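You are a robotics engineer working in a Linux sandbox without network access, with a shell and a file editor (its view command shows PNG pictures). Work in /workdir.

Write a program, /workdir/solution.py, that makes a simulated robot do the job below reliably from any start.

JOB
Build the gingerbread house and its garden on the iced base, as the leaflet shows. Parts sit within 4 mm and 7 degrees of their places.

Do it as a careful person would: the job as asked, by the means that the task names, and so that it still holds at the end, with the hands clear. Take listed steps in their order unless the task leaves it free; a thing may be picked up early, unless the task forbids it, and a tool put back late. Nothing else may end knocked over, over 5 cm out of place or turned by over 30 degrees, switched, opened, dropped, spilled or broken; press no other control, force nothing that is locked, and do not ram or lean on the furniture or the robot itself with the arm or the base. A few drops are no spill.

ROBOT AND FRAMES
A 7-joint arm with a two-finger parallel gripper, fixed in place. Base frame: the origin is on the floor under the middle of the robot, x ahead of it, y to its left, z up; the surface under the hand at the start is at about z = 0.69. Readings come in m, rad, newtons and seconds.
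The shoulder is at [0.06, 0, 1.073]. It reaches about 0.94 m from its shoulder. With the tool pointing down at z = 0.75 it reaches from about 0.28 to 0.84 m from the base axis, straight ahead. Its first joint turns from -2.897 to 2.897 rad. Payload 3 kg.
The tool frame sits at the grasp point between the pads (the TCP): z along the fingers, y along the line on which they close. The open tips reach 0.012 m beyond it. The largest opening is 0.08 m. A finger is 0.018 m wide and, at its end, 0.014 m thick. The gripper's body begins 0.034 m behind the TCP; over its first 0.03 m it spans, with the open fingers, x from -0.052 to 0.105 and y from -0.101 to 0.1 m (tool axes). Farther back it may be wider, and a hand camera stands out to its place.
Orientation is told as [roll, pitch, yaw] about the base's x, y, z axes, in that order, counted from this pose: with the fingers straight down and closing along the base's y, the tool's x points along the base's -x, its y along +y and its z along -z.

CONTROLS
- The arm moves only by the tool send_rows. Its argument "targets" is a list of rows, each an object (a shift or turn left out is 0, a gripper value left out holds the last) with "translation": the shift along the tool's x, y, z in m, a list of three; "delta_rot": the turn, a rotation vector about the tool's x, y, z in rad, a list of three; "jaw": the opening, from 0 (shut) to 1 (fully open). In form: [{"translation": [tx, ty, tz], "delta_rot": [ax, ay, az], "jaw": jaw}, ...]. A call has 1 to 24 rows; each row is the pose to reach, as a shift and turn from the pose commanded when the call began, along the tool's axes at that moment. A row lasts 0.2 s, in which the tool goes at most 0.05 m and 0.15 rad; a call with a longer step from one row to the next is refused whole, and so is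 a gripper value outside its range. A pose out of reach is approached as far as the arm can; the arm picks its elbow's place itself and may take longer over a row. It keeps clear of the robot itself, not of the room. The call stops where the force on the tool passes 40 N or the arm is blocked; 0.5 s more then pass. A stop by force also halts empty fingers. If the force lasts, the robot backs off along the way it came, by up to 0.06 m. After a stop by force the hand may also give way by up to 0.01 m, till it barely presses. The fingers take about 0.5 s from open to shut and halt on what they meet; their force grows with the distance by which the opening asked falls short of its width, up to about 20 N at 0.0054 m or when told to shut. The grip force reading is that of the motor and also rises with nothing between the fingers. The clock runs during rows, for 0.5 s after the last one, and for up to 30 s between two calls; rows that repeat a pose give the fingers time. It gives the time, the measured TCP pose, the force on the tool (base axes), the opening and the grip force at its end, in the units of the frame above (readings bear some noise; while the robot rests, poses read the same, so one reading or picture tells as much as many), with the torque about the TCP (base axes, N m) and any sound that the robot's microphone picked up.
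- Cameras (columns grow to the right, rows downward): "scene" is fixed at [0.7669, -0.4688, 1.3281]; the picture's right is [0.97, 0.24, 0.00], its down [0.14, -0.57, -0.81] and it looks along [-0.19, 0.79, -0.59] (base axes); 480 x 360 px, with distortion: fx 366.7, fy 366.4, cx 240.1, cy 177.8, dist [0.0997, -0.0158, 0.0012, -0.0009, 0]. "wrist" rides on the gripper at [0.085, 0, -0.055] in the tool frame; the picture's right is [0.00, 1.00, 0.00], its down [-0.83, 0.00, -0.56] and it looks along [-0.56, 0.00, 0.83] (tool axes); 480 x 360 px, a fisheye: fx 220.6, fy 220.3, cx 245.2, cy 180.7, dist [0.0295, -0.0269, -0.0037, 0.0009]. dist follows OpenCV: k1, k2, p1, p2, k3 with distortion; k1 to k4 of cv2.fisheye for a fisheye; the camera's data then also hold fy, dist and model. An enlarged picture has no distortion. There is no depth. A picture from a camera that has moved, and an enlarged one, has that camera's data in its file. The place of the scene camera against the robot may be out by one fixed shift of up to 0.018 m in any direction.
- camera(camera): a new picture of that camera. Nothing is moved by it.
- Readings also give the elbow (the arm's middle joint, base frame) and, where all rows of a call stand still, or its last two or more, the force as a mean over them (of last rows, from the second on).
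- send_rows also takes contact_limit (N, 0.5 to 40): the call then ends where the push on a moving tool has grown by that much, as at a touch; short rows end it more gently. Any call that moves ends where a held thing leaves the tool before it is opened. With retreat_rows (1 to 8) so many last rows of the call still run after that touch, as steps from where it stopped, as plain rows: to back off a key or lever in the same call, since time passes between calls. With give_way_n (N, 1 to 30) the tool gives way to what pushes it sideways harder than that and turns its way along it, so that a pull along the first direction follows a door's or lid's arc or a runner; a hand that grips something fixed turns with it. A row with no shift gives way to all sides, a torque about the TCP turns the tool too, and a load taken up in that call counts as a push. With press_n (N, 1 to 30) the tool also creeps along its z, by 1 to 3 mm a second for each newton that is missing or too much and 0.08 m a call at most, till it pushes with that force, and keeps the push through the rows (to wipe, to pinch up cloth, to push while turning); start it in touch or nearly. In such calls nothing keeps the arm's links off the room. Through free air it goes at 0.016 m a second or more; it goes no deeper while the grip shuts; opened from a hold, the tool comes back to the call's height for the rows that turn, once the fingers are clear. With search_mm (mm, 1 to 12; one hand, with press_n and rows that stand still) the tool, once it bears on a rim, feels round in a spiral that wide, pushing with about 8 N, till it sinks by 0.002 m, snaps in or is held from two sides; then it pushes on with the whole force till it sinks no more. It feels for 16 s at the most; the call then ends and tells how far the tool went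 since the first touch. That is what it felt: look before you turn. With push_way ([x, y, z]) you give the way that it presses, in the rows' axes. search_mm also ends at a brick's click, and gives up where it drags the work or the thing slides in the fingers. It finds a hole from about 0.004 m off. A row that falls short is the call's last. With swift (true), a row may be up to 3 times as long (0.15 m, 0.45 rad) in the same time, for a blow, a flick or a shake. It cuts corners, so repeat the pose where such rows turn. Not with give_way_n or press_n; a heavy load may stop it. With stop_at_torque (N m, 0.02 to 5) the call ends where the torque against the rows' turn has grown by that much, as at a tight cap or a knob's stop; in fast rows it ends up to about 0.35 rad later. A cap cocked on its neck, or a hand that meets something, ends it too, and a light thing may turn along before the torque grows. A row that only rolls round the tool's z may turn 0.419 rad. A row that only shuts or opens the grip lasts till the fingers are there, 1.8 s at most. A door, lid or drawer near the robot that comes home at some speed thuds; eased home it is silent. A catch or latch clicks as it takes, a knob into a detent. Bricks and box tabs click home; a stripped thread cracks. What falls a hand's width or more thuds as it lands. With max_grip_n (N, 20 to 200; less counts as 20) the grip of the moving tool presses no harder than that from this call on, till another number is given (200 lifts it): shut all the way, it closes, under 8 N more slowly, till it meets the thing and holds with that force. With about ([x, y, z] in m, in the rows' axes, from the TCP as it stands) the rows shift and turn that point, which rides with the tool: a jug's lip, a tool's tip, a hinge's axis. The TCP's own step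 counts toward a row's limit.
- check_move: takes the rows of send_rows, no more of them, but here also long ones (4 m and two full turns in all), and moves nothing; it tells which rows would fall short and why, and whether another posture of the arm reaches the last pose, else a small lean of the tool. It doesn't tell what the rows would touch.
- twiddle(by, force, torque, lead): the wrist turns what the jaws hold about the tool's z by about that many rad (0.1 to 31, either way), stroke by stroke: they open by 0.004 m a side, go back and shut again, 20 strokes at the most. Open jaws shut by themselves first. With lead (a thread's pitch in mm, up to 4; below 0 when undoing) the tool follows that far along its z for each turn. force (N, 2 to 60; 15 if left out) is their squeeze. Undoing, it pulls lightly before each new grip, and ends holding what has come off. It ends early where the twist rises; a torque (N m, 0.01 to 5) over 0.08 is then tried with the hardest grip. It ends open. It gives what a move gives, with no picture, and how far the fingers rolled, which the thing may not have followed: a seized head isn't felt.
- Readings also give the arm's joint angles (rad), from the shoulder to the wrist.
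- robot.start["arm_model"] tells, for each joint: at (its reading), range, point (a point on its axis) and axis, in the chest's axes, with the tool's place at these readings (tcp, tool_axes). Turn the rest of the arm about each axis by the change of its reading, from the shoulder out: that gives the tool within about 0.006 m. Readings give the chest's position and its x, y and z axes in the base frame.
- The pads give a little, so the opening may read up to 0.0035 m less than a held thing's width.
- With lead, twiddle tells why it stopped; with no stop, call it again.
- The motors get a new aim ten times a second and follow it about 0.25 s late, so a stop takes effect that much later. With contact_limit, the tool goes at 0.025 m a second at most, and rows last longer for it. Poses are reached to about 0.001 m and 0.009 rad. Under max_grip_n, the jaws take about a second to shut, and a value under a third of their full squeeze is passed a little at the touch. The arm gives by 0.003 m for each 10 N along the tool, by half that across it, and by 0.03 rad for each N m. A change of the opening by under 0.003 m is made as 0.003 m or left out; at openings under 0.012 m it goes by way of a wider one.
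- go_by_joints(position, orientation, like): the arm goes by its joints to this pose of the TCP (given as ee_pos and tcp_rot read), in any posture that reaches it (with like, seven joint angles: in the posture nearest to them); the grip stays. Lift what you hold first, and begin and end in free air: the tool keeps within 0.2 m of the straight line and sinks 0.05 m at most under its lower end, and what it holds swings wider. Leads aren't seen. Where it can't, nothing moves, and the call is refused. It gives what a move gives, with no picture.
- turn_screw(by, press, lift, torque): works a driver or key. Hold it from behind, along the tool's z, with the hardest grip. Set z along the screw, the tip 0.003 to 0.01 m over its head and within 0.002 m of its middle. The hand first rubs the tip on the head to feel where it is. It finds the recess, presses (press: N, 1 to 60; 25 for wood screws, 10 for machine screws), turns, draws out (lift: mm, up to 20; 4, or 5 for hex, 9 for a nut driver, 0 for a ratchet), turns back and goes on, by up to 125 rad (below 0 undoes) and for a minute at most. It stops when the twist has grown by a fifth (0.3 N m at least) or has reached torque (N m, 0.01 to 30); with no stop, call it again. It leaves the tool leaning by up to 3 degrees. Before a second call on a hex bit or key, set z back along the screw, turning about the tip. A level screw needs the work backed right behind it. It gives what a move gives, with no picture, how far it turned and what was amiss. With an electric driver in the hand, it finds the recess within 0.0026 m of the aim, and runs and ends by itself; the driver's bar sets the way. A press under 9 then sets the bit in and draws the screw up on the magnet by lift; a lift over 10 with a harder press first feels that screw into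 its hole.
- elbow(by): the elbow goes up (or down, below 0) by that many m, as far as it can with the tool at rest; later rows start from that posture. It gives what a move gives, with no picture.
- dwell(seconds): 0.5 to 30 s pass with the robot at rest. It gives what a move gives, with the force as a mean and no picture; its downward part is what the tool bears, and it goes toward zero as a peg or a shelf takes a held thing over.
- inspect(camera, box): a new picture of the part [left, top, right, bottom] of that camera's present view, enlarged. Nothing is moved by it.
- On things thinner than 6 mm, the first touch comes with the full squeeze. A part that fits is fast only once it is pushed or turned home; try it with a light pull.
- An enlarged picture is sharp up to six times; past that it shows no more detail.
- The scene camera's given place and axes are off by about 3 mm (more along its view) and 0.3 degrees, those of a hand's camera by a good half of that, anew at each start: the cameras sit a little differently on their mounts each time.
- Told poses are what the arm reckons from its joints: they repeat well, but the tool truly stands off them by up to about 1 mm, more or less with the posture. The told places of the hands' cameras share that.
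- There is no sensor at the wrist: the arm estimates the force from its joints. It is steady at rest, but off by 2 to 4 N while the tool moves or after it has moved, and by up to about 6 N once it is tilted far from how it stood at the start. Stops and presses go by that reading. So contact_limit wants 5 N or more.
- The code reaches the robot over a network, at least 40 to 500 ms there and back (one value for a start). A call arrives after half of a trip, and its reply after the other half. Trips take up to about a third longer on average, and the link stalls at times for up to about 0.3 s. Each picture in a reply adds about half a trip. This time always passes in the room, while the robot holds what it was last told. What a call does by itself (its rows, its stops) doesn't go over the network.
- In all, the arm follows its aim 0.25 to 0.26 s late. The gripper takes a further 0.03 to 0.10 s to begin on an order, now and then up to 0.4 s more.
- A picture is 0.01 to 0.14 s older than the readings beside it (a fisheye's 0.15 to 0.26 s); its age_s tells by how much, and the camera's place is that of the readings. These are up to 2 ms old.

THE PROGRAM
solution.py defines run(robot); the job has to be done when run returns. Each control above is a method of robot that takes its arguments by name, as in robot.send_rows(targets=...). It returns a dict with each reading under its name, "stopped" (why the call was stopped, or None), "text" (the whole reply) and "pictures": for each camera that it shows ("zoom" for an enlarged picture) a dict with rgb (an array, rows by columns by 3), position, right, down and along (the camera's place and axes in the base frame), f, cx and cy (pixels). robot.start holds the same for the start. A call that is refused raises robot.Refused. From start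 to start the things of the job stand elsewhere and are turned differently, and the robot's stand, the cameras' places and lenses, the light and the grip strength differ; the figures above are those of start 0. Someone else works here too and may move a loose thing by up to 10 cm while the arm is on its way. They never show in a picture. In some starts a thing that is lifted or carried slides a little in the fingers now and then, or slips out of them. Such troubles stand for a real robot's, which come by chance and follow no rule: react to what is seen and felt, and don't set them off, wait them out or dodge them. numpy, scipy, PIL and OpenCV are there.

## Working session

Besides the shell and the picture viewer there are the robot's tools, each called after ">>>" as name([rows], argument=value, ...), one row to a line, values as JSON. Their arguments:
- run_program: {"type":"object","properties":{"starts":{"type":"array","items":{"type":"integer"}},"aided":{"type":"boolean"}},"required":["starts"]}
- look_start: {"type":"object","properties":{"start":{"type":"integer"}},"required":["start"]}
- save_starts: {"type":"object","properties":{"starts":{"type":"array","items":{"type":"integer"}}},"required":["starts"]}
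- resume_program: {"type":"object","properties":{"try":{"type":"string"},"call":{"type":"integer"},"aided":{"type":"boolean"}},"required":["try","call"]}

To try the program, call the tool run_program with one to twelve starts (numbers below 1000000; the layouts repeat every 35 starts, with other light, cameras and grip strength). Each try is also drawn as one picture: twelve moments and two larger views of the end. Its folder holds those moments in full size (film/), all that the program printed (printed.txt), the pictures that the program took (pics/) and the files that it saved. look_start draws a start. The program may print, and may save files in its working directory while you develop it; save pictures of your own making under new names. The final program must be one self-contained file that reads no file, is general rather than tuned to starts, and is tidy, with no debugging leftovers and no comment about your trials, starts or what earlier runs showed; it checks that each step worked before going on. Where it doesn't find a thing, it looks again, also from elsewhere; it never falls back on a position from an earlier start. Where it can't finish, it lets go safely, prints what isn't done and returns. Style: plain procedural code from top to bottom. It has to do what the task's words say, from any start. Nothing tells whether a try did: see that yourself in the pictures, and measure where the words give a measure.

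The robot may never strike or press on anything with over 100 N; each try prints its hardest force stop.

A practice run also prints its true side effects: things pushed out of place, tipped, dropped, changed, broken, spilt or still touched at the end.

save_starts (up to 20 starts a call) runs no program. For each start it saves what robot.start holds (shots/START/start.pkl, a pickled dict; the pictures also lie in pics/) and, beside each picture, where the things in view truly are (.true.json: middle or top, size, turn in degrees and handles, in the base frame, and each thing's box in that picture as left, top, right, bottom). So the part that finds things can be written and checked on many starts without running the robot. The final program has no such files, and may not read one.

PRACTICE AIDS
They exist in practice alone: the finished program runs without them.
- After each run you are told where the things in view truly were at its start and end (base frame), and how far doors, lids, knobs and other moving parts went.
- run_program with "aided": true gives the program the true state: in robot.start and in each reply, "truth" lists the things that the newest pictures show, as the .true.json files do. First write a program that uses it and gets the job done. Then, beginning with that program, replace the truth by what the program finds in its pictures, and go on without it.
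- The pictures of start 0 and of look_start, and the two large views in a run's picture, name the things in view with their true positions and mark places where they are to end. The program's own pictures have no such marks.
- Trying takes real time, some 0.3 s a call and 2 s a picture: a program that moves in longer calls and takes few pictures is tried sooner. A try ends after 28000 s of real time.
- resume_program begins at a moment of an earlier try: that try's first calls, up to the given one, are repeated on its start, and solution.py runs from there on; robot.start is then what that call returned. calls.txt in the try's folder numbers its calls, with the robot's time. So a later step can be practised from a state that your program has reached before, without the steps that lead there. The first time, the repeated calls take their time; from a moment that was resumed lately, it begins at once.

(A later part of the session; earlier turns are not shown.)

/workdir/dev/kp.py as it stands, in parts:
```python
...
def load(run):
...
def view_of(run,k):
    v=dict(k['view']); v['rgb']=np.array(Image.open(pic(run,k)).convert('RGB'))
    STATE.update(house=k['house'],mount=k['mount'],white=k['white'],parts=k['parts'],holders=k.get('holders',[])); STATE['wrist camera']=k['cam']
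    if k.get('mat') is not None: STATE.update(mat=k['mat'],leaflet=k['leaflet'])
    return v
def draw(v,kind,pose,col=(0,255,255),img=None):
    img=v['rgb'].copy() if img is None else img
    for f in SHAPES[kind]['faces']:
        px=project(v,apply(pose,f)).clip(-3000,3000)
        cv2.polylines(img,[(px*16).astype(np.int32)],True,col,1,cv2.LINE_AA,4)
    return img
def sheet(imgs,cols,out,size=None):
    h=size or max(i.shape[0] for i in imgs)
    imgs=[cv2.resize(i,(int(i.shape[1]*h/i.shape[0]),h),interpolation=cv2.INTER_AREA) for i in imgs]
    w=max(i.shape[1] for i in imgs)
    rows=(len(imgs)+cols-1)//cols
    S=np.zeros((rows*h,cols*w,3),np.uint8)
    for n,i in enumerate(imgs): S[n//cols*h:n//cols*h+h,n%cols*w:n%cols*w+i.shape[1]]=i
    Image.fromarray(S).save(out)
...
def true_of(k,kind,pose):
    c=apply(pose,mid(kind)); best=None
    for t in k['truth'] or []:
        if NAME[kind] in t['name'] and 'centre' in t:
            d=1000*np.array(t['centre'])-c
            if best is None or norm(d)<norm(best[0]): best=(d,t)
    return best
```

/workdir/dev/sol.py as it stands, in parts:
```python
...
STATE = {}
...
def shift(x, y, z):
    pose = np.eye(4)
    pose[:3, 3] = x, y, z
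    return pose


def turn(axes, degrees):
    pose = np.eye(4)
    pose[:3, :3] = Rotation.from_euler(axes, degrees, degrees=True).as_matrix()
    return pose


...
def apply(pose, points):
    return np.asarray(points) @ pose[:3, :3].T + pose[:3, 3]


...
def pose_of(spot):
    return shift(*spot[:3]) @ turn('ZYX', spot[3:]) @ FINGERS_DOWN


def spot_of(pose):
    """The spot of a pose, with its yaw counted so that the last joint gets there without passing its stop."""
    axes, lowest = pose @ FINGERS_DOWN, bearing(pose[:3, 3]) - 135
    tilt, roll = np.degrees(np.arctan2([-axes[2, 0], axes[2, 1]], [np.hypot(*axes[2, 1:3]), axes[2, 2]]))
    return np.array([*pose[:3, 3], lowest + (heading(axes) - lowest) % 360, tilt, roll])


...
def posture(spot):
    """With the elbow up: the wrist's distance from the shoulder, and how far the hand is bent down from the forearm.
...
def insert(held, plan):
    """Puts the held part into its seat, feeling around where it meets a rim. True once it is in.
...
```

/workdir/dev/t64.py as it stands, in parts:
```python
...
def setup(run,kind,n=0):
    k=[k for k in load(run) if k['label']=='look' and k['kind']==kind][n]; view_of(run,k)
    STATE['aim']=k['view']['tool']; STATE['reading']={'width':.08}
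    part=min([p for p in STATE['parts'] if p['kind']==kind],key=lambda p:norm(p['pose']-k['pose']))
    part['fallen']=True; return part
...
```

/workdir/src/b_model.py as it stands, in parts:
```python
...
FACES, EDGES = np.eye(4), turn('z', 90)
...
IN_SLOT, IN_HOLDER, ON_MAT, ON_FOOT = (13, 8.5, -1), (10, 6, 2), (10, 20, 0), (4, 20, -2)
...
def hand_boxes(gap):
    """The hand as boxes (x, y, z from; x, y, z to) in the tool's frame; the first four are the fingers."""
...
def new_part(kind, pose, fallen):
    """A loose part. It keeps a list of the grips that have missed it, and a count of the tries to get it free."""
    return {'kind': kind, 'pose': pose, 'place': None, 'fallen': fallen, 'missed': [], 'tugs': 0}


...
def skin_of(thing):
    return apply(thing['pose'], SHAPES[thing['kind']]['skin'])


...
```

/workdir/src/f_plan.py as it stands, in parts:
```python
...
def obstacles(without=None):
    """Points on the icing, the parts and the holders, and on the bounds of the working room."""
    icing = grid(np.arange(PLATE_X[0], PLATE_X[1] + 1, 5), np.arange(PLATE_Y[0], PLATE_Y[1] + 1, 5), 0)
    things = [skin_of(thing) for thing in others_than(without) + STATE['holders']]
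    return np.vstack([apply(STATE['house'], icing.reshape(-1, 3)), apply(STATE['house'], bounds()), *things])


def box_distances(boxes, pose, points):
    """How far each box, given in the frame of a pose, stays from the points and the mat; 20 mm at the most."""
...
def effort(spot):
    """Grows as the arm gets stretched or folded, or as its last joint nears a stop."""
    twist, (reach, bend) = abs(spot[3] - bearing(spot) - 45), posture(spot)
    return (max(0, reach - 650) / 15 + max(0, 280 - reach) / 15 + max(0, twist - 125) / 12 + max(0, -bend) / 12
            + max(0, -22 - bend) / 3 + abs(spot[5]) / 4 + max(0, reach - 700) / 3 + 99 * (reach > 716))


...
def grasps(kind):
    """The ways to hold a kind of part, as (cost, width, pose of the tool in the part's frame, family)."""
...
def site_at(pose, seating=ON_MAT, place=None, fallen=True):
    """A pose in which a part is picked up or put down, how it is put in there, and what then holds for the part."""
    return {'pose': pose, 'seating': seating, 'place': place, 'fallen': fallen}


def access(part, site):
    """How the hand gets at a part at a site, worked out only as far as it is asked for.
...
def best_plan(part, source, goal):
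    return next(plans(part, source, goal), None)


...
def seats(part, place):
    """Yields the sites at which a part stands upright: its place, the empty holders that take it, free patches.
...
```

```bash
cd /workdir; cat /tmp/g.txt; cat > dev/t65.py <<'EOF'
import sys; sys.path.insert(0,'/workdir/dev')
from kp import *
k=[k for k in load('028_start181') if k['label']=='look'][0]; view_of('028_start181',k)
part=new_part('gable',STATE['house']@shift(0,-35,3.5)@turn('x',90)@shift(0,0,-55),True)
body=skin_of(part); pts=obstacles(part)
for tilt in (57,61,63,65,68):
  tip = np.abs(apply(turn('y', tilt), [(9, 0, 12), (-9, 0, 12)])[:, 0]).max(); x=tip+1.2-3.5
  for z in (6.2,5):
   for side in (1,-1):
    g=EDGES@pose_of([side*x,0,z,0,side*tilt,0])
    for spin in (0,180):
        hand=part['pose']@turn('z',spin)@g
        if hand[2,2]<-.4: print(tilt,z,side,spot_of(hand)[3:].round(),'self',box_distances(hand_boxes(79),hand,body).round(1),'rest',box_distances(hand_boxes(79),hand,pts).round(1)[[0,4,5,6,7,8,9]])
EOF
python3 dev/t65.py
```

```text
(-174, -132, 11)
     w17 [270.  61.   0.] > [ 90. -29.  -0.] mat c46 room [5.8 5.6] 5s
     w17 [90. 51. -0.] > [ 75. -39.  -0.] F c18 room [4.5 6.2] 1s
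(0, -90, 16)
     w17 [210.  61.   0.] > [ 90. -29.  -0.] mat c40 room [6.3 5.6] 5s
     w17 [90. 51. -0.] > [ 75. -39.  -0.] F c18 room [4.5 6.2] 1s
(170, -184, 11)
     w17 [30. 61. -0.] > [ 90. -29.  -0.] mat c20 room [6.  5.6] 5s
     w17 [90. 51. -0.] > [ 75. -39.  -0.] F c18 room [4.5 6.2] 1s
57 6.2 1 [ 45. -33.  -0.] self [ 1.7 13.5  1.7 13.5 20.  20.  20.  20.   0.  18.9 20. ] rest [ 2.2 20.  20.  20.  20.   0.  20. ]
57 6.2 -1 [225.  33.   0.] self [ 1.7 13.5  1.7 13.5 20.  20.  20.  19.5 20.  20.  20. ] rest [ 2.2 20.  20.  20.  20.  20.  20. ]
57 5 1 [ 45. -33.  -0.] self [ 2.7 13.5  2.7 13.5 20.  20.  20.  20.   0.  18.9 20. ] rest [ 1.6 20.  20.  20.  20.   0.  20. ]
57 5 -1 [225.  33.   0.] self [ 2.7 13.5  2.7 13.5 20.  20.  20.  19.4 20.  20.  20. ] rest [ 1.6 20.  20.  20.  20.  20.  20. ]
61 6.2 1 [ 45. -29.  -0.] self [ 1.3 14.5  1.3 14.5 20.  20.  20.  20.   3.5 20.  20. ] rest [ 2.1 20.  20.  20.  20.   6.5 20. ]
61 6.2 -1 [225.  29.   0.] self [ 1.3 14.5  1.3 14.5 20.  20.  20.  20.  20.  20.  20. ] rest [ 2.1 20.  20.  20.  20.  20.  20. ]
61 5 1 [ 45. -29.  -0.] self [ 2.4 14.5  2.4 14.5 20.  20.  20.  20.   2.9 20.  20. ] rest [ 2.  20.  20.  20.  20.   6.1 20. ]
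61 5 -1 [225.  29.   0.] self [ 2.4 14.5  2.4 14.5 20.  20.  20.  20.  20.  20.  20. ] rest [ 2. 20. 20. 20. 20. 20. 20.]
63 6.2 1 [ 45. -27.  -0.] self [ 1.1 15.   1.1 14.9 20.  20.  20.  20.   7.  20.  20. ] rest [ 1.7 20.  20.  20.  20.  10.4 20. ]
63 6.2 -1 [225.  27.   0.] self [ 1.1 14.9  1.1 15.  20.  20.  20.  20.  20.  20.  20. ] rest [ 1.7 20.  20.  20.  20.  20.  20. ]
63 5 1 [ 45. -27.  -0.] self [ 2.2 14.9  2.2 14.9 20.  20.  20.  20.   6.5 20.  20. ] rest [ 2.2 20.  20.  20.  20.  10.3 20. ]
63 5 -1 [225.  27.   0.] self [ 2.2 14.9  2.2 14.9 20.  20.  20.  20.  20.  20.  20. ] rest [ 2.2 20.  20.  20.  20.  20.  20. ]
65 6.2 1 [ 45. -25.  -0.] self [ 0.9 15.4  0.9 15.3 20.  20.  20.  20.  10.6 20.  20. ] rest [ 1.4 20.  20.  20.  20.  14.4 20. ]
65 6.2 -1 [225.  25.   0.] self [ 0.9 15.3  0.9 15.4 20.  20.  20.  20.  20.  20.  20. ] rest [ 1.4 20.  20.  20.  20.  20.  20. ]
65 5 1 [ 45. -25.  -0.] self [ 2.  15.3  2.  15.3 20.  20.  20.  20.  10.1 20.  20. ] rest [ 2.3 20.  20.  20.  20.  14.4 20. ]
65 5 -1 [225.  25.   0.] self [ 2.  15.3  2.  15.3 20.  20.  20.  20.  20.  20.  20. ] rest [ 2.3 20.  20.  20.  20.  20.  20. ]
68 6.2 1 [ 45. -22.  -0.] self [ 0.6 15.9  0.6 15.9 20.  20.  20.  20.  16.  20.  20. ] rest [ 1.2 20.  20.  20.  20.  20.  20. ]
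68 6.2 -1 [225.  22.   0.] self [ 0.6 15.9  0.6 15.9 20.  20.  20.  20.  20.  20.  20. ] rest [ 1.2 20.  20.  20.  20.  20.  20. ]
68 5 1 [ 45. -22.  -0.] self [ 1.7 15.9  1.7 15.9 20.  20.  20.  20.  15.5 20.  20. ] rest [ 1.7 20.  20.  20.  20.  20.  20. ]
68 5 -1 [225.  22.   0.] self [ 1.7 15.9  1.7 15.9 20.  20.  20.  20.  20.  20.  20. ] rest [ 1.7 20.  20.  20.  20.  20.  20. ]
```

```bash
cd /workdir; cat > dev/t65.py <<'EOF'
import sys; sys.path.insert(0,'/workdir/dev')
sys.argv=['','none']
from t64 import *
part=setup('028_start181','gable'); part['pose']=STATE['house']@shift(0,-35,3.5)@turn('x',90)@shift(0,0,-55)
src=site_at(part['pose']); print(best_plan(part,src,src) is not None)
for goal in seats(part,shift(0,45,-13)):
    print(goal['seating'],(inv(STATE['house'])@goal['pose'])[:3,3].round())
    if goal['seating']==ON_FOOT:
        spins,ways,room=access(part,goal)
        for i,g in enumerate(grasps('gable')):
            if g[3]==1 and ways(i):
              for e,s,y in ways(i):
                hand=goal['pose']@spins[s]@g[2]
                if i%4==0 or 1: print('  ',i,spot_of(hand).round(),round(e,1),np.round(posture(spot_of(hand))),round(room(i,s),1),box_distances(hand_boxes(79),hand,obstacles(part)).round(1))
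        break
EOF
python3 dev/t65.py | head -40
```

```text
True
(13, 8.5, -1) [  0.  45. -13.]
(10, 6, 2) [-335.   96.  -18.]
(4, 20, -2) [-335.   96.   -8.]
   39 [358. 553. 717. 135.  63.   0.] 1.1 [667.  86.] -9.5 [ 2.6 12.1  2.5 12.1 10.5 18.2 11.2 -9.5 20.  20.   0.5]
   39 [376. 535. 717. -45.  63.  -0.] 2.1 [570.  23.] -9.4 [ 2.5 12.1  2.6 12.1  7.3  0.   0.  -9.4 20.  20.   0. ]
   40 [376. 535. 717. 135. -63.   0.] 0.0 [570.  23.] -60.1 [  2.6  12.1   2.5  12.1   7.3   0.    0.   20.  -60.1 -32.3   0. ]
   40 [358. 553. 717. -45. -63.  -0.] 3.3 [667.  86.] -60.2 [  2.5  12.1   2.6  12.1  10.5  18.2  11.2  20.  -60.2 -32.4   0.5]
   41 [361. 550. 717. 135.  63.   0.] 1.0 [665.  85.] -9.5 [ 2.6 12.1  2.5 12.1  7.3 18.2 13.3 -9.5 20.  20.   0. ]
   41 [373. 538. 717. -45.  63.  -0.] 2.1 [570.  22.] -9.4 [ 2.5 12.1  2.6 12.1  7.3  0.   0.  -9.4 20.  20.   0. ]
   42 [373. 538. 717. 135. -63.   0.] 0.0 [570.  22.] -60.1 [  2.6  12.1   2.5  12.1   7.3   0.    0.   20.  -60.1 -32.3   0. ]
   42 [361. 550. 717. -45. -63.  -0.] 3.2 [665.  85.] -60.2 [  2.5  12.1   2.6  12.1   7.3  18.2  13.3  20.  -60.2 -32.4   0. ]
   43 [358. 553. 717. 135.  65.   0.] 1.4 [671.  89.] -11.7 [  2.8  11.6   2.8  11.5   9.8  16.3   7.3 -11.7  20.   20.    0. ]
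   43 [376. 535. 717. -45.  65.  -0.] 2.1 [572.  24.] -11.6 [  2.8  11.6   2.8  11.6   7.2   0.    0.  -11.6  20.   20.    0. ]
   44 [376. 535. 717. 135. -65.   0.] 0.0 [572.  24.] -63.4 [  2.8  11.6   2.8  11.6   7.2   0.    0.   20.  -63.4 -35.9   0. ]
   44 [358. 553. 717. -45. -65.  -0.] 3.6 [671.  89.] -63.5 [  2.8  11.5   2.8  11.6   9.8  16.3   7.3  20.  -63.5 -36.    0. ]
   45 [361. 550. 717. 135.  65.   0.] 1.3 [669.  88.] -11.7 [  2.8  11.6   2.8  11.6   6.3  16.3  10.  -11.7  20.   20.    0. ]
   45 [373. 538. 717. -45.  65.  -0.] 2.1 [572.  23.] -11.6 [  2.8  11.6   2.8  11.6   6.3   0.    0.  -11.6  20.   20.    0. ]
   46 [373. 538. 717. 135. -65.   0.] 0.0 [572.  23.] -63.4 [  2.8  11.6   2.8  11.6   6.3   0.    0.   20.  -63.4 -35.9   0. ]
   46 [361. 550. 717. -45. -65.  -0.] 3.5 [669.  88.] -63.5 [  2.8  11.6   2.8  11.6   6.3  16.3  10.   20.  -63.5 -36.    0. ]
   47 [358. 553. 717. 135.  61.   0.] 0.8 [662.  83.] -7.2 [ 2.4 12.7  2.3 12.6 11.3 20.  15.  -7.2 20.  20.   2.1]
   47 [376. 535. 717. -45.  61.  -0.] 2.1 [567.  22.] -7.1 [ 2.3 12.7  2.4 12.7  7.4  0.   0.  -7.1 20.  20.   0. ]
   48 [376. 535. 717. 135. -61.   0.] 0.0 [567.  22.] -56.8 [  2.4  12.7   2.3  12.7   7.4   0.    0.   20.  -56.8 -28.7   0. ]
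   48 [358. 553. 717. -45. -61.  -0.] 3.1 [662.  83.] -56.9 [  2.3  12.6   2.4  12.7  11.3  20.   15.   20.  -56.9 -28.8   2.1]
   49 [361. 550. 717. 135.  61.   0.] 0.7 [660.  82.] -7.2 [ 2.4 12.7  2.3 12.6  8.4 20.  17.  -7.2 20.  20.   0. ]
   49 [373. 538. 717. -45.  61.  -0.] 2.1 [567.  22.] -7.1 [ 2.3 12.6  2.4 12.7  8.4  0.   0.  -7.1 20.  20.   0. ]
   50 [373. 538. 717. 135. -61.   0.] 0.0 [567.  22.] -56.8 [  2.4  12.7   2.3  12.6   8.4   0.    0.   20.  -56.8 -28.7   0. ]
   50 [361. 550. 717. -45. -61.  -0.] 2.9 [660.  82.] -56.9 [  2.3  12.6   2.4  12.7   8.4  20.   17.   20.  -56.9 -28.8   0. ]
```

```bash
cd /workdir; cp dev/src_028/b_model.py dev/src_028/f_plan.py src/; ./mk.sh; cat /tmp/g.txt | tail -3; cat > dev/t66.py <<'EOF'
import sys; sys.path.insert(0,'/workdir/dev')
sys.argv=['','none']
from t64 import *
K=load('028_start181')
k=[k for k in K if k['label']=='pregrasp'][1]; v=view_of('028_start181',k)
STATE['aim']=k['view']['tool']; STATE['reading']={'width':.08}
part=min([p for p in STATE['parts'] if p['kind']=='gable'],key=lambda p:norm(p['pose']-k['pose']))
P=inv(STATE['house'])@part['pose']; print(P.round(2), true_of(k,'gable',part['pose']))
others=obstacles(part)
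for i,g in enumerate(grasps('gable')):
    for spin in (0,180):
        hand=part['pose']@turn('z',spin)@g[2]
        if g[2][2,3]>99: print(i,spot_of(hand).round(),round(effort(spot_of(hand)),1),hand[2,1:3].round(2),box_distances(hand_boxes(20),hand,others).round(1))
ks=[k for k in K if k['label']=='look'][1:5]
sheet([draw(view_of('028_start181',k),'gable',part['pose']) for k in ks],4,'/tmp/a.png',360)
EOF
python3 dev/t66.py
```

```text
(30, -120, 29)
     w17 [-60.  61.  -0.] > [ 90. -29.  -0.] mat c21 room [5.9 5.6] 5s
     w17 [90. 51. -0.] > [ 75. -39.  -0.] F c18 room [4.5 6.2] 1s
[[   1.      0.     -0.   -199.49]
 [  -0.      0.83   -0.56   83.41]
 [   0.      0.56    0.83  -16.08]
 [   0.      0.      0.      1.  ]] (array([ 0.13121122, -0.70559782,  0.57965995]), {'name': 'heart gable', 'centre': [0.431, 0.416, 0.753], 'size': [0.136, 0.008, 0.119], 'yaw': -45.0, 'tilt': 34, 'foot_top_z': [0.701, 0.805]})
26 [415. 401. 786. -45.  -0.  34.] 15.0 [ 0.56 -0.83] [ 0.7  0.   0.   7.   0.  10.9 20.  20.  20.  20.  20. ]
26 [415. 401. 786. 135.   0. -34.] 13.9 [-0.56 -0.83] [ 0.   7.   0.7  0.   0.  10.9 20.  13.3 20.  20.  20. ]
27 [415. 401. 786. -38.  10.  34.] 14.6 [ 0.56 -0.81] [ 0.2  2.3  0.   5.7  0.   6.8 20.  20.  20.  20.  20. ]
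27 [415. 401. 786. 128.  10. -34.] 12.9 [-0.56 -0.81] [ 0.   5.6  1.   0.   0.   5.1 20.  14.7 20.  20.  20. ]
28 [415. 401. 786. -52. -10.  34.] 14.6 [ 0.56 -0.81] [ 1.   0.   0.   5.6  0.   5.1 20.  20.  20.  20.  20. ]
28 [415. 401. 786. 142. -10. -34.] 14.1 [-0.56 -0.81] [ 0.   5.7  0.2  2.3  0.   6.8 20.  16.1 20.  20.  20. ]
29 [415. 401. 786. -35.  15.  35.] 14.1 [ 0.56 -0.79] [ 1.1  3.   0.   4.9  0.   5.4 20.  20.  20.  20.  20. ]
29 [415. 401. 786. 125.  15. -35.] 12.1 [-0.56 -0.79] [ 0.   4.9  0.9  0.   0.   1.4 20.  14.8 20.  20.  20. ]
30 [415. 401. 786. -55. -15.  35.] 14.0 [ 0.56 -0.79] [ 0.9  0.   0.   4.9  0.   1.4 20.  20.  20.  20.  20. ]
30 [415. 401. 786. 145. -15. -35.] 13.8 [-0.56 -0.79] [ 0.   4.9  1.1  3.   0.   5.4 20.  18.6 20.  20.  20. ]
31 [415. 401. 786. -31.  20.  36.] 13.4 [ 0.56 -0.76] [ 1.7  3.7  0.   4.2  0.   4.4 20.  20.  20.  20.  20. ]
31 [415. 401. 786. 121.  20. -36.] 11.0 [-0.56 -0.76] [ 0.   4.2  0.6  0.   0.   0.  17.6 14.3 20.  20.  20. ]
32 [415. 401. 786. -59. -20.  36.] 13.3 [ 0.56 -0.76] [ 0.6  0.   0.   4.2  0.   0.  17.6 20.  20.  20.  20. ]
32 [415. 401. 786. 149. -20. -36.] 13.4 [-0.56 -0.76] [ 0.   4.2  1.7  3.7  0.   4.4 20.  20.  20.  20.  20. ]
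33 [415. 401. 786. -27.  25.  38.] 12.8 [ 0.56 -0.72] [ 2.3  4.4  0.   3.5  0.   4.  20.  20.  20.  20.  20. ]
33 [415. 401. 786. 117.  25. -38.] 11.0 [-0.56 -0.72] [ 0.   3.4  0.5  0.   0.   0.  14.  13.3 20.  20.  20. ]
34 [415. 401. 786. -63. -25.  38.] 13.6 [ 0.56 -0.72] [ 0.5  0.   0.   3.4  0.   0.  14.  18.6 20.  20.  20. ]
34 [415. 401. 786. 153. -25. -38.] 12.8 [-0.56 -0.72] [ 0.   3.5  2.3  4.4  0.   4.  20.  20.  20.  20.  20. ]
35 [415. 401. 786. -22.  31.  40.] 11.9 [ 0.56 -0.66] [ 3.1  5.2  0.   2.3  0.   4.2 20.  20.  20.  20.  20. ]
35 [415. 401. 786. 111.  31. -40.] 11.0 [-0.56 -0.65] [ 0.   2.2  0.4  0.   0.   0.  10.8 11.2 20.  20.  20. ]
36 [415. 401. 786. -69. -31.  40.] 14.1 [ 0.56 -0.65] [ 0.4  0.   0.   2.2  0.   0.  10.8 15.1 13.2 20.  20. ]
36 [415. 401. 786. 158. -31. -40.] 11.9 [-0.56 -0.66] [ 0.   2.3  3.1  5.2  0.   4.2 20.  20.  20.  20.  20. ]
37 [415. 401. 786. -15.  37.  44.] 12.2 [ 0.56 -0.58] [ 3.8  6.   0.   1.2  0.   5.3 20.  18.8 20.  20.  20. ]
37 [415. 401. 786. 105.  37. -44.] 11.1 [-0.56 -0.58] [ 0.   1.2  1.   0.   0.   0.   8.8  4.9 20.  20.  20. ]
38 [415. 401. 786. -75. -37.  44.] 14.8 [ 0.56 -0.58] [ 1.   0.   0.   1.2  0.   0.   8.8 13.4  7.8 20.  20. ]
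38 [415. 401. 786. 165. -37. -44.] 12.2 [-0.56 -0.58] [ 0.   1.2  3.8  6.   0.   5.3 20.  20.  20.  20.  20. ]
```

View /tmp/a.png

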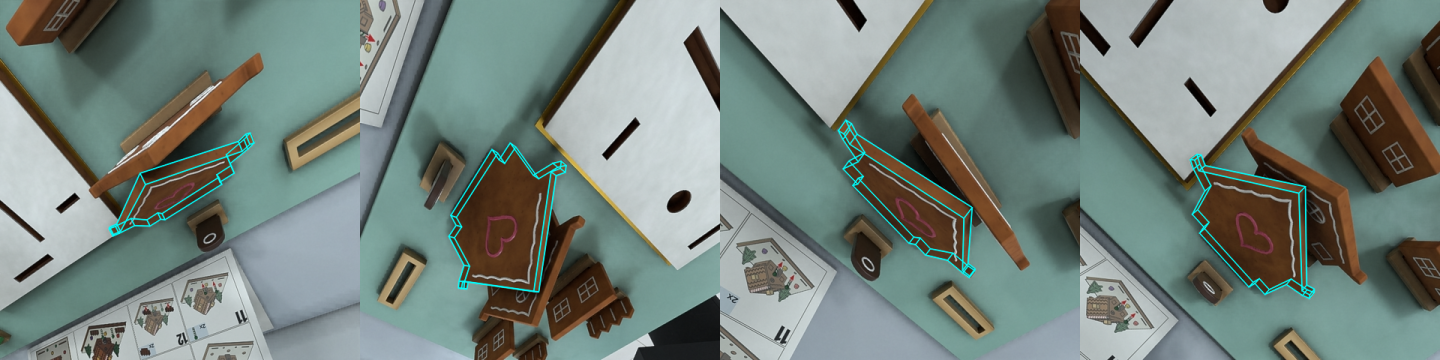

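```bash
cd /workdir && ls && ls src dev && python3 mkfinal.py && wc solution.py && grep -n "def set_aside" -A45 solution.py
```

```text
dev
lay.py
mk.sh
mkdrop.sh
mkfinal.py
mont.py
pics
runs
shots
solution.py
src
start0
dev:
R13
around.py
drops.py
e1.py
e10.py
e11.py
e12.py
e13.py
e14.py
e15.py
e2.py
e3.py
e4.py
e5.py
e6.py
e7.py
e8.py
e9.py
ed.py
est.py
final_024.py
head0.py
head1.py
keep_solution.py
kit.py
kp.py
m1.py
m2.py
m3.py
m4.py
m5.py
mkresume.py
mkset.py
off.py
parts0.pkl
parts1.pkl
parts4.pkl
parts5.pkl
parts8.pkl
parts9.pkl
scene.py
sec.py
sheetp.py
show.py
slips.py
sol.py
src_013b
src_015
src_016
src_017
src_019
src_020
src_021
src_023
src_024
src_028
t1.py
t10.py
t11.py
t12.py
t13.py
t14.py
t15.py
t16.py
t17.py
t18.py
t19.py
t2.py
t20.py
t21.py
t22.py
t23.py
t24.py
t25.py
t26.py
t27.py
t28.py
t3.py
t30.py
t31.py
t32.py
t33.py
t34.py
t35.py
t36.py
t37.py
t38.py
t4.py
t40.py
t41.py
t42.py
t43.py
t44.py
t45.py
t46.py
t47.py
t48.py
t49.py
t5.py
t50.py
t51.py
t52.py
t53.py
t54.py
t55.py
t56.py
t6.py
t60.py
t61.py
t62.py
t63.py
t64.py
t65.py
t66.py
t7.py
t8.py
t9.py
tail_door.py
tail_drop.py
tail_exp.py
tail_guard.py
tail_log.py
tail_survey.py
where.py
x19.npy

src:
a_core.py
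b_model.py
c_arm.py
d_base.py
e_find.py
f_plan.py
g_job.py
undefined set()
unused {None}
1692 lines
 1692 11049 84479 solution.py
1509:def set_aside(part, held):
1510-    """Lowers a held part onto a free patch to be picked up anew. A flat one that isn't upright is to fall flat."""
1511-    here, points, hand = spot_of(STATE['aim']), obstacles(part), STATE['aim']
1512-    _, face, top = (hand @ held)[:3, :3].T
1513-    if part['kind'] in FLAT_KINDS and top[2] < .9:
1514-        hand = nudge([0, 0, 0, *np.cross(face, (0, 0, np.copysign(350, face[2])))]) @ hand
1515-    body = skin_of(dict(part, pose=hand @ held))
1516-    lowest = min(body[:, 2].min(), *(apply(hand, box_corners(box))[:, 2].min() for box in hand_boxes(opening())[:4]))
1517-    hands = [patch @ shift(*-body.mean(0)[:2], 3 - lowest) @ hand for patch in free_patches(part)]
1518-    spots = [moved(spot_of(hand), (0, 0, 60)) for hand in hands if clearance(hand, opening() + 12, points) > 5]
1519-    for spot in sorted(spots, key=lambda spot: effort(spot) + norm(spot - here) / 200 + spot[2] / 9):
1520-        if reachable(*route(here, spot, opening(), part, held), moved(spot, (0, 0, -60))):
1521-            travel(spot, None, part, held)
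1522-            break
1523-    if opening() > 2:
1524-        go_up(STATE['house'][2, 3] + MAT + 12 - tool()[2, 3], stride=3, contact_limit=6)
1525-    part.update(pose=tool() @ held, fallen=True)
1526-
1527-
1528-def lift_out(part):
1529-    """Pinches a fallen part wherever the fingers find room, and sets it down in the open. False if they find none."""
1530-    plan = workable_pinch(part)
1531-    held = plan and pick_up(part, plan)
1532-    if held is not None:
1533-        set_aside(part, held)
1534-        let_go(plan)
1535-    return plan is not None
1536-
1537-
1538-def drag_out(part):
1539-    """Drags a lying part into the open, pressing lightly on its top. False if there is no way to do so."""
1540-    spots = workable_drag(part)
1541-    if spots is not None and travel(moved(spots[0], (0, 0, 15)), 0):
1542-        go(moved(spots[0], (0, 0, -4)), stride=2, contact_limit=6)
1543-        start, way = tool(), [at_height(spot, tool()[2, 3]) for spot in spots[1:]]
1544-        go(*way, stride=4, press_n=8, push_way=(-start[2, :3]).tolist())
1545-        part.update(pose=shift(0, 0, start[2, 3] - tool()[2, 3]) @ tool() @ inv(start) @ part['pose'], missed=[])
1546-        STATE['aim'] = tool()
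1547-        go_up(25, stride=6)
1548-    return spots is not None
1549-
1550-
1551-# ---------------------------------------------------------------- the job
1552-
1553-def choose(name, kind, place):
1554-    """The loose part for a step: the right gable, or the one of a pair that leaves the other an easy way, too."""
```

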